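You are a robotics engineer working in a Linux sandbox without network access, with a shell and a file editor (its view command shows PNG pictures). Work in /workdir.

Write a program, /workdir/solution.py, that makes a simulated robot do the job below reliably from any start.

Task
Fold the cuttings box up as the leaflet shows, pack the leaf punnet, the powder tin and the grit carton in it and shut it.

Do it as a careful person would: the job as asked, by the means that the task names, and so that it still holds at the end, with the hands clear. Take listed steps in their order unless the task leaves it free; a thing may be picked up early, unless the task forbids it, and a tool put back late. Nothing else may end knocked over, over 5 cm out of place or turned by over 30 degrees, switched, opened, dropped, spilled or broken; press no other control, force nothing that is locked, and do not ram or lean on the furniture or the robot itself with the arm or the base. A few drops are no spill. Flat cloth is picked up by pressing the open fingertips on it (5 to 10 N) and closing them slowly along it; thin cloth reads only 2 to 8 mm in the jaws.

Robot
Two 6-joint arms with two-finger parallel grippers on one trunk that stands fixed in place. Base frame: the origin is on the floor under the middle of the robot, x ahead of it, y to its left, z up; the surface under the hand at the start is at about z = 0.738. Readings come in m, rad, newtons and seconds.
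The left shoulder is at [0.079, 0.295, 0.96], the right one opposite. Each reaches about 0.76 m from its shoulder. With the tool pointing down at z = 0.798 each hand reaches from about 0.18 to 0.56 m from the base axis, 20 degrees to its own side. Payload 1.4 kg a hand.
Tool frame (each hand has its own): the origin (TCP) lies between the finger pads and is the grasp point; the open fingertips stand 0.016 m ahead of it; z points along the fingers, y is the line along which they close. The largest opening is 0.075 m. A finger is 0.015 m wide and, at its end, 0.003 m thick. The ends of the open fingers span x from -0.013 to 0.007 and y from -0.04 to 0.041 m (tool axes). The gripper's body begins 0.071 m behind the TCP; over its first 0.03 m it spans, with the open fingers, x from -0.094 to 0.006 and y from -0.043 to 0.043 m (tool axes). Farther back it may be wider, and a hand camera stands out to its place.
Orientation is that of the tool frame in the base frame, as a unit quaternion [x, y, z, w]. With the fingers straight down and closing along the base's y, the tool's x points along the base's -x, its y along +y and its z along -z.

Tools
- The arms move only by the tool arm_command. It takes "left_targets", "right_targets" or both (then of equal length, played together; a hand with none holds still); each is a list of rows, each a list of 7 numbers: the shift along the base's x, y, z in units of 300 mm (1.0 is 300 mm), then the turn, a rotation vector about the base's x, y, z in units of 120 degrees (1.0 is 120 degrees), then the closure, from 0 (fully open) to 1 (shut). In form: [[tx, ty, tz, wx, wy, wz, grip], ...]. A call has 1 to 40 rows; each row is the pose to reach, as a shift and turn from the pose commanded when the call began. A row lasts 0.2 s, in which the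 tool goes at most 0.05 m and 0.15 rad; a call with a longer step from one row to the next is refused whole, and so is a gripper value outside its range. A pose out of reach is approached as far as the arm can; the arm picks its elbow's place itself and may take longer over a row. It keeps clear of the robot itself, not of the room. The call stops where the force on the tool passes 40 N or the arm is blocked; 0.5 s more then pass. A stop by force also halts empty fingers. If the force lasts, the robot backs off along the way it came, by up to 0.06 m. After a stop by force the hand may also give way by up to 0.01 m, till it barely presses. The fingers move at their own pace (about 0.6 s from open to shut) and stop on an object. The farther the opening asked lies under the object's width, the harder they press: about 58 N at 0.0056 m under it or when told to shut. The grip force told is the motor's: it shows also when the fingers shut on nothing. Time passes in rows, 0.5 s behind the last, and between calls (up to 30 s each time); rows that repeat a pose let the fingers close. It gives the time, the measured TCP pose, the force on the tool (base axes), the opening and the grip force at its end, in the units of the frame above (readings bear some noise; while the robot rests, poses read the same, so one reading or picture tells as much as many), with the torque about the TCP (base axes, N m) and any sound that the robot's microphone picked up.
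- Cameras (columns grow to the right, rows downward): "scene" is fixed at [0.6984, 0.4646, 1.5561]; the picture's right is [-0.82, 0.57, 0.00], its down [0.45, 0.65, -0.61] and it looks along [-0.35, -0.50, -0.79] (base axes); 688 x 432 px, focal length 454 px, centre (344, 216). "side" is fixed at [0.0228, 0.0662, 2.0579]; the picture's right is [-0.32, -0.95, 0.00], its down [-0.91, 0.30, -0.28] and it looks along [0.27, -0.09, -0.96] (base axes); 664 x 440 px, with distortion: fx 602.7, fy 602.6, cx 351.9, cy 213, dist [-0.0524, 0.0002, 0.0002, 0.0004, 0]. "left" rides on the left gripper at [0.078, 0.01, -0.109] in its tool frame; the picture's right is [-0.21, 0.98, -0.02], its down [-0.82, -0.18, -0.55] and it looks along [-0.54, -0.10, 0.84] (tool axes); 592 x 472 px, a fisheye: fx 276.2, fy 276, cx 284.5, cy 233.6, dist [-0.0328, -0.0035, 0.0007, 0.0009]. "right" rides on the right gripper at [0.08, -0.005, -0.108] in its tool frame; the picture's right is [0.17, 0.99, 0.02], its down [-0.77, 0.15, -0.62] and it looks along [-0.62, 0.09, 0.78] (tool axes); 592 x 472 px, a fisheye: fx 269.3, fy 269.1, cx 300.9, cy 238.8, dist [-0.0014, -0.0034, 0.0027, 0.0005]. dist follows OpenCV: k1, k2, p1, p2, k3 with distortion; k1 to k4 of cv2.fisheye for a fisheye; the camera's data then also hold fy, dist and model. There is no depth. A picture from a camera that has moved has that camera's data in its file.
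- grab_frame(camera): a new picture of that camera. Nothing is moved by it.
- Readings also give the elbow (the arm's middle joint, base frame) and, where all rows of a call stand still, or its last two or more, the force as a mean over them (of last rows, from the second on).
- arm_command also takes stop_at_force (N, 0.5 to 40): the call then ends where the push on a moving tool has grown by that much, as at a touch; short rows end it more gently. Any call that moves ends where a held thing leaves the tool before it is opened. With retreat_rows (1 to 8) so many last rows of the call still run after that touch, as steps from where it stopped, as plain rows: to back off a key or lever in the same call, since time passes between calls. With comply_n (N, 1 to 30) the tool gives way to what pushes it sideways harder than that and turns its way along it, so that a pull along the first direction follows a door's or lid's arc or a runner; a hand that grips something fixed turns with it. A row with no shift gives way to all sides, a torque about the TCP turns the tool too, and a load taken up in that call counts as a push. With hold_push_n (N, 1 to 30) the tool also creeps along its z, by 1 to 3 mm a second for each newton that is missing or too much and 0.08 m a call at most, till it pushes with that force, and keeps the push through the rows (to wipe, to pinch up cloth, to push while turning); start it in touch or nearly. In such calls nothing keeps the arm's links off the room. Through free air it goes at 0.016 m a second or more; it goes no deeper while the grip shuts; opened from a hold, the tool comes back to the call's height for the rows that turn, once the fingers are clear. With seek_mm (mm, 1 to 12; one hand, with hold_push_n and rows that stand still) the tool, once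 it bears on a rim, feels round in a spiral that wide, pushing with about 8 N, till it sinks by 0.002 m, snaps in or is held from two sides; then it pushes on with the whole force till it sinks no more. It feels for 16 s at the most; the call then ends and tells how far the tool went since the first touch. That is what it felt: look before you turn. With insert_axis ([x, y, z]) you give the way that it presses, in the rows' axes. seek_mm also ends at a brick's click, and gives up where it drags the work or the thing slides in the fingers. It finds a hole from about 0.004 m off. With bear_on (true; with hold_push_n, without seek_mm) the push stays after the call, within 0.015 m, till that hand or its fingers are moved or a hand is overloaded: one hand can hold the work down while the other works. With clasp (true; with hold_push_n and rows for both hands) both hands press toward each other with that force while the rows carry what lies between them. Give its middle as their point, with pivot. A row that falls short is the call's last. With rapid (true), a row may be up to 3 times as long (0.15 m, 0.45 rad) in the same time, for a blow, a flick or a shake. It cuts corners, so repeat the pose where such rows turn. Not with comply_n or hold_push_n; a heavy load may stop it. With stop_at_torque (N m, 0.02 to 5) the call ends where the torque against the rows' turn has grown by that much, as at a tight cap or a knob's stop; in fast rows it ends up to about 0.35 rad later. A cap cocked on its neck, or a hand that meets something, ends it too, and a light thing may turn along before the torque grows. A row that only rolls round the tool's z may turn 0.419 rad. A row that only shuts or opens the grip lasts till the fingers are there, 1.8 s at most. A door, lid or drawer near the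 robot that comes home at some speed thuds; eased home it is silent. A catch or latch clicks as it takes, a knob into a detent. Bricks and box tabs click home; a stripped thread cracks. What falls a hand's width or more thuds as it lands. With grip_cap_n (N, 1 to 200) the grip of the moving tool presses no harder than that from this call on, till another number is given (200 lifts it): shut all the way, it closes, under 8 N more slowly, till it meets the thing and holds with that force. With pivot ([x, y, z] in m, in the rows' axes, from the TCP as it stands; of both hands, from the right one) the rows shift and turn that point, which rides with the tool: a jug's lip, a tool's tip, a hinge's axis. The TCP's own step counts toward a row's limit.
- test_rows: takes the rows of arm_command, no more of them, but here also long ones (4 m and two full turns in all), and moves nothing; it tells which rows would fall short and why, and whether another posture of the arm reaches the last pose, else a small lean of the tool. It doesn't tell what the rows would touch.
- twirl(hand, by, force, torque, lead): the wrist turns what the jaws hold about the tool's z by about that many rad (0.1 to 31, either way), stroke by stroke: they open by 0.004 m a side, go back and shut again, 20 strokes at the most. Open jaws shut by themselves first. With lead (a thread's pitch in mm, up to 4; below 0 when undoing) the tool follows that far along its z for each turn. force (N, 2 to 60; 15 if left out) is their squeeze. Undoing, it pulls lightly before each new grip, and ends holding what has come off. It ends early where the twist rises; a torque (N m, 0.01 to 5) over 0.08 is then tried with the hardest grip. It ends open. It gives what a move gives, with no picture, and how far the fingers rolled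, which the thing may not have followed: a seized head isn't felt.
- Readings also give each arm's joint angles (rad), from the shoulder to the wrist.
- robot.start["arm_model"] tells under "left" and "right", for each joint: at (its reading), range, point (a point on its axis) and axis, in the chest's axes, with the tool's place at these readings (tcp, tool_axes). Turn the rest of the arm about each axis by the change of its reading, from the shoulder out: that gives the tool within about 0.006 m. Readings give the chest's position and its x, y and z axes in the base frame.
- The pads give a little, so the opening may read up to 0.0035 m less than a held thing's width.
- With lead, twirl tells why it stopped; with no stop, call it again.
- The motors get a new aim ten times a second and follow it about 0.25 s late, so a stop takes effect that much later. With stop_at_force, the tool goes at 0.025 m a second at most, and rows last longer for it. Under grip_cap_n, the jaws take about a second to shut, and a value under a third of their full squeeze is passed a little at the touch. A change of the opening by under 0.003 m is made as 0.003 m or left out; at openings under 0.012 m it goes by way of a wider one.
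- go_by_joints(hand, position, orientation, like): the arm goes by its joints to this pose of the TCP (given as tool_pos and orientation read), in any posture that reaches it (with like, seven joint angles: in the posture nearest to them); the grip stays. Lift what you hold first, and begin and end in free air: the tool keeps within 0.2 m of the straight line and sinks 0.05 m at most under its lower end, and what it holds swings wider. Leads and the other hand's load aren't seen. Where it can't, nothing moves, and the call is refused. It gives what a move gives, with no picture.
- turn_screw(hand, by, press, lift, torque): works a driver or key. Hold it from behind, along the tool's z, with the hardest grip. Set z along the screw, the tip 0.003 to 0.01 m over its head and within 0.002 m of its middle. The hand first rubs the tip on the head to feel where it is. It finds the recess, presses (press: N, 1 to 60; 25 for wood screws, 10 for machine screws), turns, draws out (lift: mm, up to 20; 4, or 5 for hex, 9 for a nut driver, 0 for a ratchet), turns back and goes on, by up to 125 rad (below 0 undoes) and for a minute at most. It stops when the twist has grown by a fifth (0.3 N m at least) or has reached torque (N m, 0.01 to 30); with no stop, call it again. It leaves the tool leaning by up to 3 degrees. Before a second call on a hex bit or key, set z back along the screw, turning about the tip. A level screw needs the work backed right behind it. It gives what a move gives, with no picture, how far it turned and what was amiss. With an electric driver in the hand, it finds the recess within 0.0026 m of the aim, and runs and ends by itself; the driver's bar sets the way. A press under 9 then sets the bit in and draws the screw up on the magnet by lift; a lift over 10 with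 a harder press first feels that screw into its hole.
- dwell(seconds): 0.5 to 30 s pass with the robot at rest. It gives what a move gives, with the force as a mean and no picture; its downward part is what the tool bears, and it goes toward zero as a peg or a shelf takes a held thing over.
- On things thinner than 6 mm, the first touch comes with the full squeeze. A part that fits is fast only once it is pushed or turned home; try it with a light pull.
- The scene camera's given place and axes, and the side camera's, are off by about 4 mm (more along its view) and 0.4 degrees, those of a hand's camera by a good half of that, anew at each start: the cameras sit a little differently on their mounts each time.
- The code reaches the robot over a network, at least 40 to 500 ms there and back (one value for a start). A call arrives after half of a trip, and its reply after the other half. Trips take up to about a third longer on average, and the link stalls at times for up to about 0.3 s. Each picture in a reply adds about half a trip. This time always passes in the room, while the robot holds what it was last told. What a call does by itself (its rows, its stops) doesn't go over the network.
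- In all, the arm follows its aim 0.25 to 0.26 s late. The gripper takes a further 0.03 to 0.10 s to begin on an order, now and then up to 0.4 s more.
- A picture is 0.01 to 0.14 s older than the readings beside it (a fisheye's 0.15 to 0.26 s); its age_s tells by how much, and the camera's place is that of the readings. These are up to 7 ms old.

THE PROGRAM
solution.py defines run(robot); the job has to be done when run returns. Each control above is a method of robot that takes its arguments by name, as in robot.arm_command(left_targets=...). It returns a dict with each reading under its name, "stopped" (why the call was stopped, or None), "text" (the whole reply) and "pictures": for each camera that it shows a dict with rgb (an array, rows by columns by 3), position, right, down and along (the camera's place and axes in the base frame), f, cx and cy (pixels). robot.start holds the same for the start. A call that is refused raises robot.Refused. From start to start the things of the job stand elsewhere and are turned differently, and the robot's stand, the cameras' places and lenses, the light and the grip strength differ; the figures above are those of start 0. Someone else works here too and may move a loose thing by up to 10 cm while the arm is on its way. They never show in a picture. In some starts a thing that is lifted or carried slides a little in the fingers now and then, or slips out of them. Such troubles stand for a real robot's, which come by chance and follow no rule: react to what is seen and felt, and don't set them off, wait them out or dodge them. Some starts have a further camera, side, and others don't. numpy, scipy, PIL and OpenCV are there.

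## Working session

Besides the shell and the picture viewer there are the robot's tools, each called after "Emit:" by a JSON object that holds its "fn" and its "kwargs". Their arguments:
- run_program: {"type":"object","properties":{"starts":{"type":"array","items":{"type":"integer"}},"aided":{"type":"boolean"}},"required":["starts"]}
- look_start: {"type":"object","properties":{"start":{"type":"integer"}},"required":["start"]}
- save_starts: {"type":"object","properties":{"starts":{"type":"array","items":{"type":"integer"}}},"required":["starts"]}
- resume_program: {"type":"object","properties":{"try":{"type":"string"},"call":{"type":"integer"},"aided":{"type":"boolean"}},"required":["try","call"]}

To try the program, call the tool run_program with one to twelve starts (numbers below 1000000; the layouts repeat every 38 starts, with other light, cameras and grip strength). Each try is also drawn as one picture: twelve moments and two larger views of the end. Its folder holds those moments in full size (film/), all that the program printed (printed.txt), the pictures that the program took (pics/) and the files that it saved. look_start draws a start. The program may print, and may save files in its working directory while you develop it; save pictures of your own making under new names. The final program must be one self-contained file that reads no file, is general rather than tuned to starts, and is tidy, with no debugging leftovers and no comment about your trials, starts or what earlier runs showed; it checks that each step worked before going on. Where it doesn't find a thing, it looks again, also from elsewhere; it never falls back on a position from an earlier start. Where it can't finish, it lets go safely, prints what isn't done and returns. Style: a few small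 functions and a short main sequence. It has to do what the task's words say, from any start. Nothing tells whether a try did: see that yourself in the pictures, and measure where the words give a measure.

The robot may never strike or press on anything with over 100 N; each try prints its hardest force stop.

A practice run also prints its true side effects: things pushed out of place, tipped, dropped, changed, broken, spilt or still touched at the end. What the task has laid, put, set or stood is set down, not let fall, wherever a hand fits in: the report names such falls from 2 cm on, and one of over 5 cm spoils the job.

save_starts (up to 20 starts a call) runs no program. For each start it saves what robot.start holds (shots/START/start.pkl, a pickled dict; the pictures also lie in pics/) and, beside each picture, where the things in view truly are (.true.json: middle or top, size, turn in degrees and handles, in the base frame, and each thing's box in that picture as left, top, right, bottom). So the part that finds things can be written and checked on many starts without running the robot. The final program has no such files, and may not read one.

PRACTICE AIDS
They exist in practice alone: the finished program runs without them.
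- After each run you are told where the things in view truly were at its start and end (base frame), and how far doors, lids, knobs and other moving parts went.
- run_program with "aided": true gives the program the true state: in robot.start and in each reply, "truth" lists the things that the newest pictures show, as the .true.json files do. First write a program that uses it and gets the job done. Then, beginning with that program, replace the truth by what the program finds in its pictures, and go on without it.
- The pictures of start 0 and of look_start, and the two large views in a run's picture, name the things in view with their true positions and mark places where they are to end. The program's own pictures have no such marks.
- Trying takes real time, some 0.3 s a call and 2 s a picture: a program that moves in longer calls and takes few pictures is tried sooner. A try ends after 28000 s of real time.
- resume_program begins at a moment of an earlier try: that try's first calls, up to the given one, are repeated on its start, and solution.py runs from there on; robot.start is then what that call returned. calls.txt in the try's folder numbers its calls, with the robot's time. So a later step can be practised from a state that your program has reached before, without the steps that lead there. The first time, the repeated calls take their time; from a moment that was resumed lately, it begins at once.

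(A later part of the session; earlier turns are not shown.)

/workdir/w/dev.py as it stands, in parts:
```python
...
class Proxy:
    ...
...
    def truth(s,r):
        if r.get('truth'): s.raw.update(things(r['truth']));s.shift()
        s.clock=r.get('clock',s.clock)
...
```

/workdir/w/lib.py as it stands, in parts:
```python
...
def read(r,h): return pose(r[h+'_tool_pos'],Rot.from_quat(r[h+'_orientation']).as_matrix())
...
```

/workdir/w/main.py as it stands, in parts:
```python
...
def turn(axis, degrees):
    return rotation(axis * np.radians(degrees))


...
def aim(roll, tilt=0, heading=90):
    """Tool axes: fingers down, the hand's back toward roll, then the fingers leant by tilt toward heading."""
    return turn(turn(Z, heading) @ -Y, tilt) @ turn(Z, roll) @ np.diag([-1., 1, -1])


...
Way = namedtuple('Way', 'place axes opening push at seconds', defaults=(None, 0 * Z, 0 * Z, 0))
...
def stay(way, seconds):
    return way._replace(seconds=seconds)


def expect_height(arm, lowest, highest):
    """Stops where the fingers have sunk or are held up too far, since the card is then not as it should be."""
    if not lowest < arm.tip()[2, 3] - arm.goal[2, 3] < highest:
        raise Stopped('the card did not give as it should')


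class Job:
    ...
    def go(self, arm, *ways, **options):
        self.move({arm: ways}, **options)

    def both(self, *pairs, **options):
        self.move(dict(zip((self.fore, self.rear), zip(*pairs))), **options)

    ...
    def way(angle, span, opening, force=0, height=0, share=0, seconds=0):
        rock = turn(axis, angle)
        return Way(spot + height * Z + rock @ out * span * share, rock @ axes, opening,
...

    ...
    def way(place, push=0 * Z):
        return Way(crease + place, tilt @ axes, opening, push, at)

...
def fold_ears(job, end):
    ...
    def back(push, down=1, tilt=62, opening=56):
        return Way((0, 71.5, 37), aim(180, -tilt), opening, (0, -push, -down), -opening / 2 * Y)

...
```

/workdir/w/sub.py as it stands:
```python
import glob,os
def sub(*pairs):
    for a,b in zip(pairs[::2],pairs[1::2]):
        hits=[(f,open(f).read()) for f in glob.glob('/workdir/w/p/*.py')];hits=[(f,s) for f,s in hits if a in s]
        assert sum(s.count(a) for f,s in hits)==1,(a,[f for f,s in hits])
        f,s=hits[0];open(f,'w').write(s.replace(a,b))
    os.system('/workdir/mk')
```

```bash
cd /workdir; cat w/p/7_fold.py w/p/8_shut.py; cat w/dev.py; cat sol sm lq
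```

```text
# ---------------------------------------------------------------- folding

def hold_down(job, arm, y, axes, force=22, z=3):
    spot = np.array([0, y, z])
    job.go(arm, Way((0, y, 90), axes, 0), Way(spot + 12 * Z, axes))
    job.go(arm, Way(spot, axes), Way(spot, axes, 0, -2 * Z, seconds=.4), Way(spot, axes, 0, -force * Z, seconds=2),
           speed=30)


def nip(job, arm, crease, out, length, axes, rocks=(14, 22)):
    """Starts a fold: one finger presses behind the crease, the other grips the panel's edge, and the hand rocks."""
    axis, finger, spot = np.cross(out, Z), np.sign(axes[:, 1] @ out), crease - 4 * out + HALF_CARD * Z

    def way(angle, span, opening, force=0, height=0, share=0, seconds=0):
        rock = turn(axis, angle)
        return Way(spot + height * Z + rock @ out * span * share, rock @ axes, opening,
                   -force * Z - .33 * max(force - 4, 0) * out, finger * span * (share - .5) * Y, seconds)

    span, wide = length + 4, length + 12
    job.go(arm, way(-3, wide, wide, height=70), way(-3, wide, wide, height=12),
           way(-3, wide, wide, height=10, seconds=.6))
    job.go(arm, way(-3, wide, wide), way(-3, wide, wide, 2, share=.2, seconds=.4), way(-3, wide, wide, 24, share=.2),
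           way(-3, span, 0, 24, share=.2, seconds=1), speed=30, grip_cap_n=13.5)
    for angle in rocks:
        if arm.width < length - 8:
            raise Stopped('the edge slipped')
        job.go(arm, way(angle, span, 0, 24, seconds=1.6), way(angle, span, 0, 24, seconds=2.6))
    job.go(arm, way(15, span, 0, 24), way(15, span, span + 8, 3, seconds=.4), way(15, span + 8, None),
           way(15, span + 8, None, height=30), way(0, span + 8, None, height=70))


def swing(job, arm, crease, out, length, axes, first, lean, angle, seconds, moment, last):
    """Lifts a started panel on one fingertip and holds it overfolded, so that it springs back to about upright."""
    axis, edge, opening = np.cross(out, Z), length * out - HALF_CARD * Z, 48
    tilt = turn(axis, -lean)
    at = (-6 * np.sign(axes[2, 0].round(2)), opening / 2 * np.sign(axes[:, 1] @ out), 0)

    def way(place, push=0 * Z):
        return Way(crease + place, tilt @ axes, opening, push, at)

    def under(fold, effort=0, bite=0, off=0, height=0):
        return way(turn(axis, fold) @ edge - 11 * tilt @ Z + off * out + height * Z,
                   turn(axis, fold) @ (effort * moment / length * Z - bite * out))

    def behind(fold, effort):
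        return way(turn(axis, fold) @ (edge - 11 * out), effort * moment / (length - 11) * turn(axis, fold) @ Z)

    low, middle, high, upright = np.clip((16, 35, 55, 90), first, 90 - lean)
    job.go(arm, under(low, off=12, height=70), under(low, off=12, height=10))
    job.go(arm, under(low, off=10), under(low, off=-1), stay(under(low + 1, .2, 4.5), .6), under(middle, .7, 4.5),
           under(high, .9, 2), under(upright, 1), speed=30)
    job.go(arm, *(behind(fold, 1.1) for fold in range(100, angle - 10, 20)), stay(behind(angle, last), .4),
           stay(behind(angle, last), seconds), speed=40)
    job.go(arm, behind(.85 * angle, .5), behind(.68 * angle, .1), behind(.53 * angle, 0),
           way(turn(axis, angle / 2) @ edge + 15 * Z + 8 * out), speed=50)
    job.rise(arm)


def raise_sides(job):
    def flat():
        return [s for s in (-1, 1) if job.box['side', s] < 74]

    def act():
        for s in flat()[::-1]:
            if job.box['side', s] < 8:
                nip(job, job.fore, np.array([81.5 * s, -20, HALF_CARD]), s * X, 51, aim(90))
        job.go(job.fore, Way((-120, -50, 90), aim(90, 30)))
        hold_down(job, job.rear, 45, aim(270, -38))
        for s in flat():
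            swing(job, job.fore, np.array([81.5 * s, -40, HALF_CARD]), s * X, 51, aim(90, 30), job.box['side', s],
                  lean=7 + 2 * s, angle=151, seconds=10, moment=160, last=3.3)

    ears = {('ear', s, end): -20 for s in (-1, 1) for end in (-1, 1)}
    job.until(lambda: not flat(), act, {('side', -1): 89, ('side', 1): 89, **ears}, 'the sides are not up')


def fold_ear(job, arm, s, end):
    """Pinches an ear and turns it in, well past the right angle to which it springs back."""
    first = max(job.box['ear', s, end], 0)

    def way(fold, opening, height=30, off=0, lead=0):
        place = (81.5 * s, 66 * end, 0) + turn(Z, fold * s * end) @ (off * s, 46 * end, height)
        return Way(place, aim(180 + (fold + lead - 90) * s * end), opening)

    job.go(arm, way(first, 64, 70, 12, 10 + 10 * s), way(first, 64, 30, 12, 10 + 10 * s))
    job.go(arm, way(first + 8 + 8 * s, 0, 30, 2, 2 + 2 * s), grip_cap_n=20)
    job.go(arm, *(way(fold, 0) for fold in np.linspace(first + 23, 143, 7)), stay(way(143, 0), 6))
    job.go(arm, way(120, 0), way(95, 0), way(86, 0), way(86, 16), way(86, 16, 70))


def fold_ears(job, end):
    def out():
        return [s for s in (-1, 1) if job.box['ear', s, end] < 60]

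    def act():
        if end < 0:
            hold_down(job, job.rear, 145, aim(270, -35), 20)
        else:
            hold_down(job, job.fore, -95, aim(180, 30))
        for s in out():
            fold_ear(job, job.fore if end < 0 else job.rear, s, end)

    job.until(lambda: not out(), act, {('ear', -1, end): 84, ('ear', 1, end): 84}, 'the ears are not folded in')


def fold_ears_in(job):
    fold_ears(job, -1)
    fold_ears(job, 1)


def outer_finger(y, z, tilt, opening, push=(0, 0)):
    """A way of the fore hand's finger that is farther from the lid."""
    return Way((0, y, z), aim(180, tilt), opening, (0, *push), opening / 2 * Y)


def lift_front(job):
    """Gets a finger under the inner wall, lifts the front wall by it and starts the crease at the wall's top."""
    def arc(y, z, radius, angle, tilt, moment=140, bite=0):
        lift = turn(X, -angle)[1:, 1:]
        return outer_finger(*((y, z) - radius * lift[:, 0]), tilt, 42, lift @ (bite, moment / radius))

    arm = job.fore
    job.go(arm, outer_finger(-190, 40, 36, 42), outer_finger(-190, 12, 36, 42), grip_cap_n=200)
    job.go(arm, outer_finger(-186, 4, 36, 42), outer_finger(-170, 4, 36, 42), outer_finger(-168, 5, 36, 42, (1.5, .5)),
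           outer_finger(-165, 19, 36, 42, (1.5, 1)), speed=30)
    job.go(arm, *(arc(-69, HALF_CARD, radius, angle, 38, bite=bite) for radius, angle, bite in (
        (96, 25, 1), (92, 40, .5), (84, 55, 0), (76, 72, 0), (72, 86, 0), (71, 97, 0))), speed=40)
    job.go(arm, *(stay(arc(-69, 53, 22, angle, 90 - .4 * angle, 170), 1) for angle in (125, 145, 165, 185)), speed=30)
    expect_height(arm, -13, 20)
    job.go(arm, *(stay(arc(-64, 53, 22, angle, 10, 170), 1.4) for angle in (205, 225, 225, 225)), speed=30)
    job.go(arm, arc(-66, 53, 30, 220, 10, 50), arc(-66, 53, 40, 190, 20, 0), arc(-66, 53, 50, 160, 30, 0),
           outer_finger(-50, 115, 30, 42), speed=50)


def lock_front(job):
    """One finger backs the front wall while the other folds the inner wall over the ears and presses it home."""
    def fork(angle, radius, tilt, push, wall=-70.5, shut=False):
        _, y, z = (0, -66, 54) + turn(X, -angle) @ Y * -radius
        cos, sin = np.cos(np.radians(tilt)), np.sin(np.radians(tilt))
        span = (y - wall) / cos if tilt > 0 else (y - wall) * cos + (z - 53) * sin
        return Way((0, y, z), aim(180, tilt), 0 if shut else span, (0, *push), -span / 2 * Y, 2 * shut)

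    arm = job.fore
    job.go(arm, outer_finger(-160, 110, 30, 42), outer_finger(-160, 28, 60, 50), grip_cap_n=200)
    job.go(arm, outer_finger(-125, 32, 60, 50, (.3, 0)), outer_finger(-100, 36, 60, 50, (1, -.5)),
           outer_finger(-72, 35, 58, 50, (3.5, -1)), speed=35)
    job.go(arm, fork(155, 28, 44, (3.5, -2), -72), fork(175, 28, 30, (3, -3.5), -72), speed=30)
    for way in (fork(200, 31, 12, (2.5, -5), -72), fork(220, 38, -3, (1.5, -5), -72), fork(238, 45, -15, (0, -4), -72)):
        job.go(arm, way, speed=30)
        expect_height(arm, -20, 13)
    for angle, radius, tilt, down, grip in ((250, 42, -15, 0, 15), (262, 39, -12, 0, 30), (262, 37, 0, 0, 30),
                                            (262, 37, 0, 10, 8), (262, 37, 0, 22, 18)):
        if job.clicks < 2:
            job.go(arm, fork(angle, radius, tilt, (0, -down), shut=True), speed=30, grip_cap_n=grip)
    job.go(arm, fork(262, 37, 0, (0, 0), shut=True))
    job.go(arm, stay(outer_finger(-76, 18, 0, 20), 2), outer_finger(-80, 80, 0, 28))


def fold_front(job):
    def act():
        if job.box['front'] + job.box['top'] + job.box['inner'] < 7:
            nip(job, job.fore, np.array([0, -127, HALF_CARD]), -Y, 48.6, aim(180), (16, 26, 34))
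        hold_down(job, job.rear, 40, aim(270, -42))
        if job.box['front'] < 35:
            lift_front(job)
        lock_front(job)
        if job.clicks:
            job.park(job.rear)
            hold_down(job, job.fore, -64, aim(120), 24, z=55)

    job.until(lambda: job.clicks >= 2 and job.box['front'] > 85, act, {'front': 90, 'top': 85, 'inner': 95},
              'the front wall is not locked')


def raise_wings_and_flap(job):
    def flat():
        return [s for s in (-1, 1) if job.box['wing', s] < 87]

    def act():
        for s in flat()[::-1]:
            if job.box['wing', s] < 9:
                nip(job, job.rear, np.array([77 * s, 200, HALF_CARD]), s * X, 43, aim(270))
        if job.box['flap'] < 9:
            nip(job, job.rear, np.array([0, 248, HALF_CARD]), Y, 43, aim(180))
        job.go(job.rear, Way((0, 300, 100), aim(270, -36)))
        hold_down(job, job.fore, 130, aim(185, 21))
        for s in flat():
            swing(job, job.rear, np.array([77 * s, 208, HALF_CARD]), s * X, 43, aim(270, -36), job.box['wing', s],
                  lean=6 + s, angle=168, seconds=1, moment=140, last=2.2)
        if job.box['flap'] < 66:
            job.go(job.rear, Way((0, 310, 100), aim(180, -15)))
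            swing(job, job.rear, np.array([0, 248, HALF_CARD]), Y, 43, aim(180), job.box['flap'],
                  lean=15, angle=135, seconds=2, moment=130, last=1.1)

    job.until(lambda: not flat() and job.box['flap'] >= 66, act, {('wing', -1): 93, ('wing', 1): 93, 'flap': 77},
              "the lid's wings and flap are not up")


# ---------------------------------------------------------------- packing and shutting

def put_in(job, kind, x, y):
    """Carries a thing to its spot in the box; if it does not go down there, sets it back where it lay."""
    arm = pick(job, kind)
    held, width = arm.tip(), arm.width
    place, axes = held[:3, 3], held[:3, :3]
    s = 1 if arm is job.rear else -1
    gate, slot = Way((0, 80 + 230 * s, 78), aim(180 + 30 * s)), aim(180 if kind == CARTON else 180 + 90 * s)
    job.go(arm, Way((*place[:2], 45), axes), frame=ROOM)
    job.go(arm, gate, Way((x, y, 78), slot))
    if arm.width > width - 8 and not set_down(job, arm, np.array([x, y, place[2] + 2 * HALF_CARD]), slot):
        job.go(arm, Way((x, y, 78), slot), gate)
        job.go(arm, Way((*place[:2], 45), axes), frame=ROOM)
        set_down(job, arm, place, axes, ROOM)
        job.rise(arm, loosen=10)


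def packed(job, kind):
    """Looks for a thing, in the box and else all round; tells whether it lies in the box."""
    job.park(*job.arms)
    job.things[kind] = (find_things(job.see({job.fore: Way((0, 40, 110), aim(90), 75)})).get(kind)
                        or find_things(survey(job)).get(kind, job.things[kind]))
    return all(abs(apply(inv(job.frame), job.things[kind].place)[:2]) < (55, 48))


def pack(job):
    end = np.sign(apply(inv(job.frame), job.things[TIN].place)[1])
    for kind, x, y in ((PUNNET, -36, 2), (CARTON, 31, 4 - 23 * end), (TIN, 31, 4 + 29 * end)):
        for _ in range(4):
            put_in(job, kind, x, y)
            if packed(job, kind):
                break
        else:
            raise Failed(f'the {NAMES[kind]} is not packed')
    job.look({})


def on_lid(angle, distance, off=1):
    """A place over the lid's outside, with the back wall upright, and the direction into the lid there."""
    axes = turn(X, 90 + angle)
    return (0, 69, 52.5) + axes @ (0, distance, -HALF_CARD - off), axes @ Z


def start_back_wall(job):
    """One hand holds the front wall while the other lifts the lid by a wing, so that it stays off the table."""
    def wall(height, opening, force=0):
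        return Way((-38, -66, height), aim(180, 12, 0), opening, -force * Z)

    def wing(angle, opening=0, height=0, effort=0):
        lift = turn(X, angle)
        return Way((75, 69, HALF_CARD + height) + lift @ (0, 130, 26), aim(270, .2 * angle - 12), opening,
                   effort * lift @ (0, .5, 1.2))

    job.go(job.fore, wall(80, 30), wall(32, 30))
    job.go(job.fore, stay(wall(32, 0), 1.6), wall(32, 0, 8), grip_cap_n=20)
    job.go(job.rear, wing(0, 26, 50), wing(0, 26))
    job.go(job.rear, stay(wing(0), 1.6), grip_cap_n=12)
    job.go(job.rear, *(wing(angle, effort=1) for angle in (15, 35, 52, 64)), stay(wing(64, effort=1), 8), speed=60)
    job.go(job.rear, wing(50, effort=.7), wing(37), stay(wing(37, 20), 1), wing(37, 20, 40), speed=60)
    job.go(job.rear, Way((90, 300, 160), aim(220, -30)))
    job.go(job.fore, wall(32, 0), wall(32, 24), wall(70, 24))


def raise_back_wall(job):
    """The fore hand backs the box while the rear hand pushes the back wall upright and the lid half over."""
    def stop(force, y=-72, z=40):
        return outer_finger(y, z, 60, 0, (force, -.3 * force))

    def under(radius, angle, tilt, effort=1):
        lift = turn(X, angle)
        return Way((0, 69, HALF_CARD) + lift @ Y * radius, aim(180, -tilt), 56,
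                   effort * lift @ (0, -.7, 160 / radius), 28 * Y)

    def over(angle, tilt):
        place, inward = on_lid(angle, 42, 1.5)
        return Way(place, aim(180, -tilt), 56, 3.3 * inward, 28 * Y)

    job.go(job.rear, Way((0, 290, 80), aim(180, -65), 56, at=28 * Y), grip_cap_n=200)
    job.go(job.fore, stop(0, -95, 65), stop(0, -85), grip_cap_n=200)
    job.both((stop(0, -80), under(150, 24, 65, 0)), (stop(1), under(95, 38, 65, .3)), speed=50)
    job.both((stop(2), under(84, 55, 63)), (stop(2), under(82, 75, 60)), speed=40)
    job.both((stop(3), over(28, 60)), speed=40)
    job.both((stop(2), over(44, 58)), (stop(1), over(57, 52)), speed=30)


def tuck_lid(job):
    """The rear hand holds the back wall while the fore hand cups the lid's end, tucks the flap in and presses."""
    def back(push, down=1, tilt=62, opening=56):
        return Way((0, 71.5, 37), aim(180, -tilt), opening, (0, -push, -down), -opening / 2 * Y)

    def cup(angle, distance, push=0, down=0, tilt=16, off=1, opening=40):
        return Way(on_lid(angle, distance, off)[0], aim(180, tilt), opening, (0, push, -down), -opening / 2 * Y)

    job.go(job.rear, back(1.5, 3.5, 46), speed=30)
    job.go(job.fore, outer_finger(-125, 52, 60, 0), outer_finger(-115, 155, 60, 40), cup(36, 112))
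    job.both((cup(45, 111), back(1.5, 3, 46)), (stay(cup(46, 111, -.5, .5), 2), back(.5)), speed=30)
    job.both((cup(53, 106, 1, 1.5), back(1.5)), speed=30)
    job.both((cup(61, 93, 3.5, 2.5), back(3.5)), speed=20)
    job.both((cup(67, 93, 3.3, 4), back(3.4)), speed=20)
    job.both((cup(75, 93, 3, 5, 12), back(3.2)), speed=20)
    job.both((cup(81, 94, 1, 5, -4), back(2.5)), speed=20)
    job.both((cup(90, 98, 0, 8, -12), back(3, 0)), (stay(cup(90, 98, 0, 8, -12), 5), back(3, 0)), speed=20)
    job.go(job.rear, back(0, 0, 62, 62), Way((0, 120, 110), aim(180, -50)))
    job.park(job.rear)
    job.go(job.fore, cup(90, 98, tilt=-12, opening=46), cup(90, 98, tilt=-12, off=40, opening=46), speed=30)


def shut(job):
    def act():
        if job.box['back'] < 14:
            start_back_wall(job)
        raise_back_wall(job)
        tuck_lid(job)

    job.until(lambda: job.box['back'] > 83 and job.box['back'] + job.box['lid'] > 176, act,
              {'back': 88, 'lid': 92, 'flap': 88}, 'the lid is not shut', height=190)


STEPS = (('laying out the blank', lay_out_blank), ('sides up', raise_sides), ('ears in', fold_ears_in),
         ('front wall up and locked', fold_front), ('wings and flap up', raise_wings_and_flap),
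         ('packing', pack), ('back wall up and lid shut', shut))


def run(robot):
    job = Job(robot)
    for number, (_, step) in enumerate(STEPS):
        try:
            step(job)
        except (Failed, robot.Refused) as why:
            print(f'Stopped: {why}. Not done: {", ".join(name for name, _ in STEPS[number:])}.')
            with suppress(Failed, robot.Refused):
                job.rise(*job.arms, height=150, loosen=10)
            return
    print('The box is folded, packed and shut.')
"""dev wrapper round main.py: logs calls, truth against vision, saves states and views"""
import sys,os,pickle,time,traceback,shutil,copy
import main
from dv import *
SKIP=('go','both','move','send','see','rise','park','<listcomp>','see_box','arm_command','grab_frame','call','<dictcomp>','wrapped','look_')
class Proxy:
    def __init__(s,robot):
        s.r=robot;s.start=robot.start;s.Refused=robot.Refused;s.n=0;s.T={};s.raw={};s.G=np.eye(4);s.told={};s.f=open('log.txt','w');s.job=None;s.clock=0
        os.makedirs('st',exist_ok=True);os.makedirs('v',exist_ok=True);shutil.copy('/workdir/w/main.py','main_.py');s.truth(robot.start)
    def say(s,*a,**k): print(*a,**k,file=s.f,flush=True)
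    def truth(s,r):
        if r.get('truth'): s.raw.update(things(r['truth']));s.shift()
        s.clock=r.get('clock',s.clock)
    def shift(s):
        s.T={n:{**t,'centre':apply(s.G,1000*np.array(t['centre']))/1000,'yaw':t.get('yaw',0)+np.degrees(np.arctan2(s.G[1,0],s.G[0,0]))} if 'centre' in t else t for n,t in s.raw.items()}
    def changes(s):
        if 'cuttings box' not in s.T: return ''
        b=true_box(s.T);b['tilt']=s.T['cuttings box'].get('tilt',0) or 0
        t={k:v for k,v in b.items() if abs(v-s.told.get(k,0))>.95};s.told.update(t);out=' '.join(f'{short(k)}={v:.0f}' for k,v in t.items())
        for n,x in s.T.items():
            if not n.startswith('cuttings') and 'centre' in x:
                c=np.array(x['centre'])*1000
                if n in s.told and norm(c-s.told[n])>2: out+=f' {n[-7:]}={c.round().astype(int)}'
                if n not in s.told or norm(c-s.told[n])>2: s.told[n]=c
        return out
    def caller(s):
        f=sys._getframe(1)
        while f.f_code.co_name in SKIP: f=f.f_back
        return f'{f.f_code.co_name}:{f.f_lineno}'
    def arm_command(s,**k):
        r=s.r.arm_command(**k);s.n+=1;s.truth(r);out=[];s.last=r
        for a in s.job.arms:
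            if a.name+'_targets' in k:
                b=copy.copy(a);b.note(r);F=s.job.frame;e=gap(a.goal,b.tip())
                out.append(f"{'FK'[a is s.job.rear]}{a.name[0]} at{apply(inv(F),a.goal[:3,3]).round().astype(int)} off{(e[:3]@F[:3,:3]).round().astype(int)} w{b.width:.1f}".replace('  ',' ').replace('  ',' ').replace('[ ','['))
        extra=[l for l in r['text'].split('\n') if l and not l.startswith(('left_','right_','chest','clock','left joints','right joints','stops so far'))]
        s.say(s.n,f'{s.clock:.0f}s',s.caller(),*out,'|',s.changes(),*(['!!',*extra] if extra else []))
        return r
    def grab_frame(s,**k):
        r=s.r.grab_frame(**k);s.n+=1;s.truth(r);return r
    def dwell(s,**k):
        r=s.r.dwell(**k);s.n+=1;s.truth(r);return r
    def save(s):
        pickle.dump(({k:[] if k=='series' else v for k,v in vars(s.job).items() if k!='robot'},s.n,s.raw,s.G),open(f'st/{s.n}.pkl','wb'))
def wrap(owner,name,after=None,before=None):
    f=getattr(owner,name)
    def wrapped(*a,**k):
        if before: before(*a,**k)
        t=time.process_time();r=f(*a,**k);wrap.took=time.process_time()-t
        if after: after(r,*a,**k)
        return r
    setattr(owner,name,wrapped)
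def setup(robot):
    P=Proxy(robot)
    def made(r,job,*a): P.job=job
    wrap(Job,'__init__',made)
    def seen(views,job,*a,**k): pickle.dump((views,dict(job.box),dict(job.things),P.T),open(f'v/{P.n}.pkl','wb'))
    def state(v): return {k:x for k,x in vars(v).items() if k in('lens','arm','q','mount','camera','width','read')}
    View.__getstate__=state
    def viewed(r,v,pic,arm): v.width,v.read=arm.width,arm.read
    wrap(View,'__init__',viewed)
    wrap(Job,'see',seen);wrap(Job,'move',lambda *a,**k:P.save())
    def looked(r,job,*a,**k):
        if 'cuttings box' in P.T:
            t=true_box(P.T);t['yaw']=nearest(t['yaw'],job.box['yaw'],360);P.say('LOOK',P.n,f'{wrap.took:.0f}cpu','err:',show(job.box,t,1.5),'|',P.changes())
        else: P.say('LOOK',P.n,show(job.box,tol=3))
        P.save()
    wrap(Job,'look',looked)
    def found(r,*a,**k):
        P.say('THINGS',P.n,*[f"{NAMES[k][-6:]} {t.place[:2].round()} {t.length:.0f}x{t.width:.0f}"+(f" err{(t.place-1000*np.array(P.T[NAMES[k]]['centre']))[:2].round()} {nearest(t.heading-P.T[NAMES[k]].get('yaw',0),0):.0f}deg;" if NAMES[k] in P.T else ';') for k,t in r.items()])
    wrap(main,'find_things',found)
    def cal(r,arms,series):
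        t=true_box(P.raw);P.G=flat_pose(*map(r.get,PLACE))@inv(flat_pose(*map(t.get,PLACE)))@pose(-Z*(1000*P.raw['cuttings box']['centre'][2]-1.5));P.shift();P.changes()
        P.say('CAL',P.n,[len(s) for _,s in series],show(r),'true',show(t),f'{wrap.took:.0f}cpu')
    wrap(main,'calibrate',cal)
    def step(name,f):
        def wrapped(job): P.say('STEP',P.n,name);P.save();f(job)
        return name,wrapped
    main.STEPS=tuple(step(*s) for s in main.STEPS)
    return P
def run(robot,first=0,last=99,state=None,do=None):
    P=setup(robot);main.STEPS=main.STEPS[first:last+1]
    if do: main.STEPS=(('extra',do),)+main.STEPS
    if state:
        d,P.n,T,P.G=pickle.load(open('/workdir/runs/'+state+'.pkl','rb'));P.raw={**T,**P.raw};P.shift()
        def init(job,robot): vars(job).update(d);job.robot=robot;P.job=job
        Job.__init__=init
    main.print=lambda *a:(P.say('END',*a),print(*a))
    try: main.run(P)
    except Exception: P.say('END CRASH',traceback.format_exc());print('crash')
#!/bin/bash
printf "import sys;sys.path.insert(0,'/workdir/w')\nimport dev\ndef run(robot): dev.run(robot,$1)\n" > /workdir/solution.py
#!/bin/bash
# ./sm RUN : one summary per start
for d in /workdir/runs/$1_*; do python3 - $d <<'P'
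import sys,re
d=sys.argv[1];out=[];L=open(d+'/log.txt').read().split('\n');n=0
for l in L:
    if l[:1].isdigit(): n=l.split()[0]
    if l.startswith('STEP'): out.append(f'{l.split()[2][:5]}@{l.split()[1]}:')
    elif l.startswith('LOOK'): out[-1]+='L'
    elif re.search(r's drag:\d+ .*\| .*=',l): out[-1]+='d'
    elif re.search(r's survey:',l) and ' 200]' not in l: out[-1]+='s'
    elif re.search(r's pick:\d+ .* 7\] ',l): out[-1]+='p'
    elif re.search(r's nip:.* w[0-9]\.',l): out[-1]+='n'
    if '!!' in l and 'heard: click' not in l: out[-1]+=f'[{n} {l.split()[2]} {l.split("!!")[1][:90]}]'
    if l.startswith('END'): out.append(l[:60])
print(d.split('_')[-1],*out)
P
done
#!/bin/bash
# ./lq RUN from to : log without things, looks' moves and small ear/side changes
W=400 /workdir/lg $1 $2 $3 | grep -v "look:\|see_box:" | sed -E 's/ +(punnet|der tin|carton)=\[[^]]*\]//g; s/ (ear..|side.)=(8[3-9]|9[0-2])(\([0-9]+\))?//g; s/([a-z_]+):[0-9]+ /\1 /; s/ [0-9]+cpu//; s/\.[0-9] / /g' | cut -c1-${W:-140}
```

```bash
cd /workdir; python3 - <<'P'
s=open('w/dev.py').read()
s=s.replace("SKIP=('go',","SKIP=('play','go',")
s=s.replace("    def dwell(s,**k):","""    def go_by_joints(s,**k):
        try: r=s.r.go_by_joints(**k)
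        except s.Refused as e: s.n+=1;s.say(s.n,f'{s.clock:.0f}s settle:0 | !! refused',e);raise
        s.n+=1;s.truth(r);s.say(s.n,f'{s.clock:.0f}s settle:0',k['hand'],(1000*(np.array(r[k['hand']+'_tool_pos'])-k['position'])).round(1),'|',r['stopped']);return r
    def dwell(s,**k):""")
open('w/dev.py','w').write(s)
P
./lq 068_start3 110 215
```

```text
110 play F[109 -20 11] w62.8
111 play F[105 -20 2] off[2 -1 -3] w53 | x=382
112 play F[104 -20 10] off[-1 -2 -3] w52 | yaw=-180 side+=18
113 play F[103 -20 13] off[-2 -2 -4] w50 | side+=26
114 play F[109 -20 73] w62 | x=383 side+=10
115 play F[-109 -20 11] off[3 1 -4] w62.8
116 play F[-105 -20 2] off[6 7 -8] w53 | x=384 yaw=180
117 play F[-104 -20 10] off[37 4 -15] w0 | x=380 yaw=-180 side-=1
118 play F[-104 -20 130] w10 K[0 310 130] w10.0
119 play F[-104 -20 130] w10 K[0 310 130] w10.0
120 play F[0 -75 130] w0 K[0 225 130] w0.0
123 play F[-3 -73 130] w0 K[-2 227 130] w0.0
124 play F[0 -210 130] w0 K[0 310 130] w0.0
LOOK 124 err: ear--=-2(0)
125 play F[-109 -20 11] off[2 0 -3] w63.5
126 play F[-105 -20 2] off[6 5 -7] w53 | x=381 yaw=180
127 play F[-104 -20 10] off[10 5 -9] w52 | side-=18
128 play F[-103 -20 13] off[38 2 -19] w0 | x=374 yaw=-180 side-=7
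129 play F[-109 -20 73] off[-1 -1 -2] w62 | x=370 yaw=-179
130 play F[-120 -50 90] off[0 -2 -1] w62.5
131 play K[0 45 15] off[2 0 -1] w0.0
132 play K[0 45 3] off[6 5 -3] w0 | x=371
133 play F[-118 -35 18] w47.8
134 play F[-63 -35 46] w48 | x=370 side-=68
135 play F[-24 -35 27] off[13 0 -3] w48 | side-=146 ear--=-26 ear-+=-26
136 play F[-24 -35 27] off[14 -1 -4] w48 | side-=147 ear--=-28 ear-+=-28
137 play F[-80 -35 71] w47 | ear--=-12 ear-+=-12
138 play F[-80 -35 80] w47.8
139 play F[118 -35 20] off[3 -2 -1] w47.8
140 play F[66 -35 47] off[13 -5 -3] w48 | x=371 y=48 yaw=-180 side+=74
141 play F[24 -35 29] off[2 -4 -5] w48 | x=372 side+=158 ear+-=-69 ear++=-69
142 play F[24 -35 29] off[2 -5 -5] w48.0
143 play F[80 -35 72] w47 | side+=94 ear+-=-38 ear++=-38
144 play F[80 -35 80] w47.8
145 play F[80 -35 100] off[-1 1 2] w47 K[0 45 100] w0.0
146 play F[0 -75 130] off[1 -3 -1] w0 K[0 225 130] off[-1 1 2] w0.0
149 play F[-8 -74 130] off[0 -2 -1] w0 K[-7 226 130] off[-1 1 2] w0.0
150 play F[0 -210 130] w0 K[0 310 130] w0.0
LOOK 150 err: 
STEP 150 ears in
151 play K[0 145 15] off[2 1 -1] w0.0
152 play K[0 145 3] off[5 5 -1] w0.0
153 play F[-94 -112 30] w63.5
154 play F[-84 -112 30] off[2 0 0] w21 | ear--=-9
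155 play F[-54 -29 30] w2 | ear--=143
156 play F[-54 -29 30] w2.5
157 play F[-36 -69 70] off[-2 0 0] w16 |
158 play F[93 -112 30] w64.5
159 play F[71 -111 30] w29.0
160 play F[54 -29 30] w0.0
161 play F[54 -29 30] w0.0
162 play F[36 -69 70] off[-3 0 1] w16.0
163 play F[36 -69 100] w16 K[0 145 100] w0.0
164 play F[0 -75 130] w0 K[0 225 130] w0.0
167 play F[-1 -75 130] w0 K[-1 225 130] w0.0
168 play F[0 -210 130] w0 K[0 310 130] off[0 2 0] w0.0
LOOK 168 err: 
169 play K[0 145 15] off[2 -1 -2] w0.0
170 play K[0 145 3] off[5 4 -1] w0.0
171 play F[94 -112 30] w64.0
172 play F[71 -111 30] off[14 -12 -3] w26 | ear+-=-23
173 play F[54 -29 30] w0 | ear+-=-27
174 play F[54 -29 30] w0.0
175 play F[36 -69 70] off[-1 -2 0] w16.0
176 play F[36 -69 100] off[-2 -1 1] w16 K[0 145 100] off[0 0 2] w0.0
177 play F[0 -75 130] w0 K[0 225 130] w0.0
180 play F[0 -75 130] w0 K[1 225 130] w0.0
181 play F[0 -210 130] w0 K[0 310 130] w0.0
LOOK 181 err: 
182 play K[0 145 15] off[3 0 -2] w0.0
183 play K[0 145 3] off[7 4 -1] w0.0
184 play F[94 -112 30] off[2 -1 0] w63.8
185 play F[71 -111 30] off[-3 0 0] w2 | x=370 y=49 yaw=-179 ear+-=20
186 play F[54 -29 30] w2 | back=-1 lid=1 ear+-=143
187 play F[54 -29 30] w2.5
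188 play F[36 -69 70] w16 | back=-0 lid=0
189 play F[36 -69 100] w16 K[0 145 100] off[0 -2 1] w0.0
190 play F[0 -75 130] w0 K[0 225 130] w0.0
193 play F[-2 -74 130] w0 K[0 226 130] w0.0
194 play F[0 -210 130] w0 K[0 310 130] w0.0
LOOK 194 err: 
195 play F[0 -95 15] off[2 -1 0] w0.0
196 play F[0 -95 3] off[5 -3 -5] w0.0
197 play K[-94 112 30] off[2 0 -1] w64.0
198 play K[-84 112 30] w2 | ear-+=-1
199 play K[-54 29 30] w2 | ear-+=143
200 play K[-54 29 30] w2.5
201 play K[-36 69 70] w16 |
202 play K[94 112 30] off[3 0 -1] w64.5
203 play K[71 111 30] w25.7
204 play K[54 29 30] w0.0
205 play K[54 29 30] w0.0
206 play K[36 69 70] w16.0
207 play F[0 -95 100] w0 K[36 69 100] off[-2 1 1] w16 | y=48
208 play F[0 -75 130] w0 K[0 225 130] off[0 2 -1] w0.0
211 play F[0 -76 130] w0 K[1 224 130] off[0 2 -1] w0.0
212 play F[0 -210 130] w0 K[0 310 130] w0.0
LOOK 212 err: 
213 play F[0 -95 15] off[3 0 0] w0.0
214 play F[0 -95 3] off[5 -3 -4] w0.0
215 play K[94 112 30] off[2 0 -1] w64.3
```

```bash
cd /workdir/w; python3 - <<'P'
from sub import sub
s=open('p/7_fold.py').read()
a=s.index('    first = max(job.box[\'ear\', s, end], 0)');b=s.index('def fold_ears(job, end)')
sub(s[a:b],'''    def way(fold, opening, height=30, finger=0):
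        place = (81.5 * s, 66 * end, 0) + turn(Z, fold * s * end) @ (0, 46 * end, height)
        axes = aim(180 + (max(fold, 10 + 10 * s) - 90) * s * end)
        return Way(place, axes, opening, at=finger * opening / 2 * Y)

    seen = job.box['ear', s, end]
    first = max(seen, 0)
    job.go(arm, way(seen - 28, 64, 70, -end), way(seen - 28, 64, 30, -end), way(first - 18, 64, 30, -end))
    job.go(arm, way(first + 6 + 8 * s, 0), grip_cap_n=20)
    job.go(arm, *(way(fold, 0) for fold in np.linspace(first + 23, 143, 7)), stay(way(143, 0), 6))
    job.go(arm, way(120, 0), way(95, 0), way(86, 0), way(86, 16), way(86, 16, 70))


''')
import importlib,main
from main import *
for s in(-1,1):
  for end in(-1,1):
    axes=aim(180+(0-90)*s*end);print(s,end,(axes@(-end*Y)).round(2))
P
cd ..; ./sm 068; grep -n "STEP" runs/068_start2/log.txt | tail -1
```

```text
-1 -1 [-1.  0.  0.]
-1 1 [-1.  0.  0.]
1 -1 [ 1. -0.  0.]
1 1 [ 1. -0.  0.]
start2 layin@0:L sides@101:L ears@132:LL front@168:L wings@205:L packi@245:L back@299:LL END The box is folded, packed and shut.
start3 layin@0:L sides@109:LL ears@150:LLLLLLLLLLL END Stopped: the ears are not folded in. Not done: ears in, 
start4 layin@0:L sides@91:L ears@122:LL front@158:L wings@195:L packi@235:L back@289:L END The box is folded, packed and shut.
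start5 layin@0:L sides@97:L ears@128:LL front@164:L wings@201:L packi@241:L back@295:L END The box is folded, packed and shut.
start6 layin@0:L sides@89:L ears@120:LL front@156:L wings@193:L packi@233:L back@287:L END The box is folded, packed and shut.
start7 layin@0:L sides@84:L ears@115:LL front@151:L wings@188:L packi@228:L back@282:L END The box is folded, packed and shut.
268:STEP 299 back wall up and lid shut
```

```bash
cd /workdir; ./lq 068_start2 309 370; echo; ./lq 068_start4 299 330
```

```text
309 play K[0 302 55] off[-1 2 0] w55.8
310 play F[0 -85 40] off[2 0 -1] w0.0
311 play K[0 156 35] off[1 0 3] w55 F[0 -72 40] off[1 -2 -5] w0 | x=379 y=-45 yaw=-2 back=38 lid=4
312 play K[0 104 56] w55 F[0 -72 40] off[1 -1 -3] w0 | x=378 y=-43 back=73
313 play K[0 66 67] off[1 4 -4] w55 F[0 -72 40] off[1 0 -3] w0 | x=379 y=-44 back=90 lid=17
314 play K[0 53 56] off[-1 4 -3] w55 F[0 -72 40] off[2 -1 -3] w0 | lid=51
315 play K[0 52 57] off[-1 5 -5] w55 | lid=56
316 play F[0 -14 139] w40 | y=-45
317 play K[0 58 62] off[2 2 -5] w55 F[0 -28 126] off[0 -2 0] w40 | x=378 y=-49 yaw=-3 lid=57
318 play K[0 58 62] off[2 0 -3] w55 F[0 -33 113] off[1 0 -3] w40 | back=87 lid=68
319 play K[0 58 62] off[4 -1 -3] w55 F[0 -30 94] w40 | y=-43 yaw=-2 back=86 lid=77 flap=77
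320 play K[0 58 62] off[4 -1 -3] w55 F[0 -35 86] off[-3 4 9] w40.0
321 play K[0 58 62] off[4 -1 -3] w55 F[0 -40 75] off[-6 9 18] w40.0
322 play K[0 58 62] off[3 -2 -3] w55 F[0 -43 71] off[2 -1 -9] w40 | x=375 y=-45 yaw=-3 back=90 lid=84 flap=43
323 play K[0 58 62] off[4 -4 1] w55 F[0 -49 59] off[1 3 1] w40 | lid=87 flap=21
324 play K[0 120 110] w61.7
325 play K[0 120 110] w61.7
326 play K[0 310 130] w61 | flap=19
327 play F[0 -51 99] off[0 3 1] w45 | lid=71 flap=41
328 play K[0 310 160] w61 F[0 -51 160] off[-2 1 1] w45 | lid=57 flap=44
329 play K[0 280 120] w0 F[0 -75 190] w0 | lid=52 flap=46
332 play K[-1 286 120] w0 F[-7 -69 190] w0.0
333 play K[0 310 130] w0 F[0 -210 130] off[-1 0 -2] w0.0
LOOK 333 err: y=-47(-45) top=85(87) inner=95(92) back=34(90) lid=70(52) flap=88(46) side+=93(89) wing+=92(90) wing-=87(93)
334 play K[0 302 55] w55 | back=50
335 play F[0 -85 40] w0.0
336 play K[0 156 35] off[2 0 2] w55 F[0 -72 40] off[2 2 0] w0.0
337 play K[0 104 56] off[2 -3 2] w55 F[0 -72 40] off[2 3 1] w0 | back=56
338 play K[0 66 67] off[2 0 -6] w55 F[0 -72 40] off[2 3 1] w0 | back=77 lid=57
339 play K[0 53 56] off[1 3 -8] w55 F[0 -72 40] off[2 2 1] w0 | back=86 lid=70
340 play K[0 52 57] off[1 2 -8] w55 | back=88
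341 play F[0 -14 139] w40 | lid=71 wing-=92
342 play K[0 58 62] off[2 2 -5] w55 F[0 -28 126] off[0 -3 -1] w40 | y=-49 back=83 lid=64 flap=47
343 play K[0 58 62] off[4 0 -5] w55 F[0 -33 113] off[1 -1 -3] w40 | lid=67 flap=66
344 play K[0 58 62] off[5 -1 -5] w55 F[0 -30 94] off[2 -1 -5] w40 | y=-48 back=85 lid=73 flap=96
345 play K[0 58 62] off[4 -1 -5] w55 F[0 -35 86] off[1 -1 -9] w40 | y=-47 lid=78 flap=94
346 play K[0 58 62] off[4 0 -4] w55 F[0 -40 75] off[2 2 -7] w40 | back=86 lid=81
347 play K[0 58 62] off[3 0 -4] w55 F[0 -43 71] off[2 1 -10] w40 | y=-48 lid=89 flap=90
348 play K[0 58 62] off[3 -2 0] w55 F[0 -49 59] off[1 2 -7] w40 | back=90 lid=93 flap=88
349 play K[0 120 110] w61.7
350 play K[0 120 110] w61.7
351 play K[0 310 130] w61.7
352 play F[0 -51 99] w45 | lid=95 flap=85
353 play K[0 310 160] w61 F[0 -51 160] w45.9
354 play K[0 280 120] off[2 0 -1] w0 F[0 -75 190] w0.0
357 play K[0 282 120] off[2 0 -1] w0 F[-1 -73 190] w0.0
358 play K[0 310 130] w0 F[0 -210 130] w0.0
LOOK 358 err: x=373(375) top=75(87) inner=95(92) back=87(90) lid=91(95) flap=88(85) side+=93(90) wing+=92(90) wing-=87(92)
END The box is folded, packed and shut.

299 play K[0 302 55] w55.6
300 play F[0 -85 40] off[0 2 0] w0.0
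301 play F[0 -72 40] off[1 -4 -3] w0 K[0 156 35] off[0 -1 3] w55 | x=377 y=50 yaw=-180 back=38 lid=4
302 play F[0 -72 40] off[1 -1 -4] w0 K[0 104 56] w55 | y=48 back=74
303 play F[0 -72 40] w0 K[0 66 67] off[-1 2 -3] w55 | yaw=-179 front=90 back=90 lid=22
304 play F[0 -72 40] w0 K[0 53 56] off[0 2 -2] w55 | lid=52
305 play K[0 52 57] off[-1 3 -4] w55 | lid=58
306 play F[0 -14 139] off[2 1 -1] w40.0
307 play F[0 -28 126] off[0 -3 0] w40 K[0 58 62] off[1 1 -6] w55 | x=375 y=52 front=89 back=89 lid=54
308 play F[0 -33 113] off[0 -1 -3] w40 K[0 58 62] off[3 0 -6] w55 | back=86 lid=64 flap=88
309 play F[0 -30 94] off[0 4 -3] w40 K[0 58 62] off[3 -1 -5] w55 | x=376 y=48 back=85 lid=72 flap=114
310 play F[0 -35 86] off[0 4 -4] w40 K[0 58 62] off[4 -1 -5] w55 | lid=72 flap=109
311 play F[0 -40 75] off[0 4 -6] w40 K[0 58 62] off[3 -2 -4] w55 | back=86 lid=81 flap=102
312 play F[0 -43 71] off[0 2 -11] w40 K[0 58 62] off[3 -2 -4] w55 | back=90 lid=87 flap=92
313 play F[0 -49 59] off[-1 4 -6] w39 K[0 58 62] off[4 -4 -1] w55 | lid=92 flap=88
314 play K[0 120 110] w61.6
315 play K[0 120 110] w61.6
316 play K[0 310 130] w61.6
317 play F[0 -51 99] w46 | lid=91
318 play F[0 -51 160] w46 K[0 310 160] off[-2 -1 0] w61.6
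319 play F[0 -75 190] w0 K[0 280 120] off[1 0 -2] w0.0
322 play F[-5 -72 190] w0 K[-4 283 120] off[1 0 -2] w0.0
323 play F[0 -210 130] w0 K[0 310 130] off[-1 0 -2] w0.0
LOOK 323 err: top=75(86) inner=95(93) back=87(90) lid=96(91) ear++=81(90) wing+=94(90) ear-+=78(90) wing-=95(93)
END The box is folded, packed and shut.
```

```bash
cd /workdir; grep -h "at\[0 -40 75\]" runs/06[678]_*/log.txt | grep -o "F. at[^w]*"; cd w; python3 - <<'P'
from sub import sub
sub('''cup(36, 112))
    job.both((cup(45, 111), back(1.5, 3, 46)), (stay(cup(46, 111, -.5, .5), 2), back(.5)), speed=30)
    job.both((cup(53, 106, 1, 1.5), back(1.5)), speed=30)''','''cup(36, 118))
    job.both((cup(45, 118), back(1.5, 3, 46)), (stay(cup(46, 118, -.3, .3), 2), back(.5)), speed=30)
    job.both((cup(47, 110, .3, .7), back(1)), (cup(53, 106, 1, 1.5), back(1.5)), speed=20)''',
'''    job.both((cup(75, 93, 3, 5, 12), back(3.2)), speed=20)
''','''    job.both((cup(75, 93, 3, 5, 12), back(3.2)), speed=20)
    expect_height(job.fore, -25, 8)
''',
"if job.box['back'] < 14:","if job.box['back'] + job.box['lid'] < 14:",
"{'back': 88, 'lid': 92, 'flap': 88}","{'lid': 92, 'back': 88, 'flap': 88}")
P
cd ..; grep -h "LOOK" runs/068_start[24567]/log.txt | grep -o "back=[^ ]*" | head -20;  grep -h -o " back=[^ ]*" runs/068_start4/log.txt | tr -d '\n'
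```

```text
Fl at[0 -40 75] off[1 5 -5] 
Fl at[0 -40 75] off[0 6 -4] 
Fl at[0 -40 75] off[-1 9 -8] 
Fl at[0 -40 75] off[-1 7 -9] 
Fl at[0 -40 75] off[-1 9 -8] 
Fr at[0 -40 75] off[-6 9 18] 
Fr at[0 -40 75] off[2 2 -7] 
Fl at[0 -40 75] off[0 4 -6] 
Fr at[0 -40 75] off[1 5 -5] 
Fl at[0 -40 75] off[0 5 -6] 
Fl at[0 -40 75] off[1 2 -6] 
back=-3(0)
back=34(90)
back=87(90)
back=87(90)
back=87(90)
back=-2(0)
back=88(90)
back=87(90)
 back=-1 back=-0 back=19 back=38 back=74 back=90 back=89 back=86 back=85 back=86 back=90 back=87(90)
```

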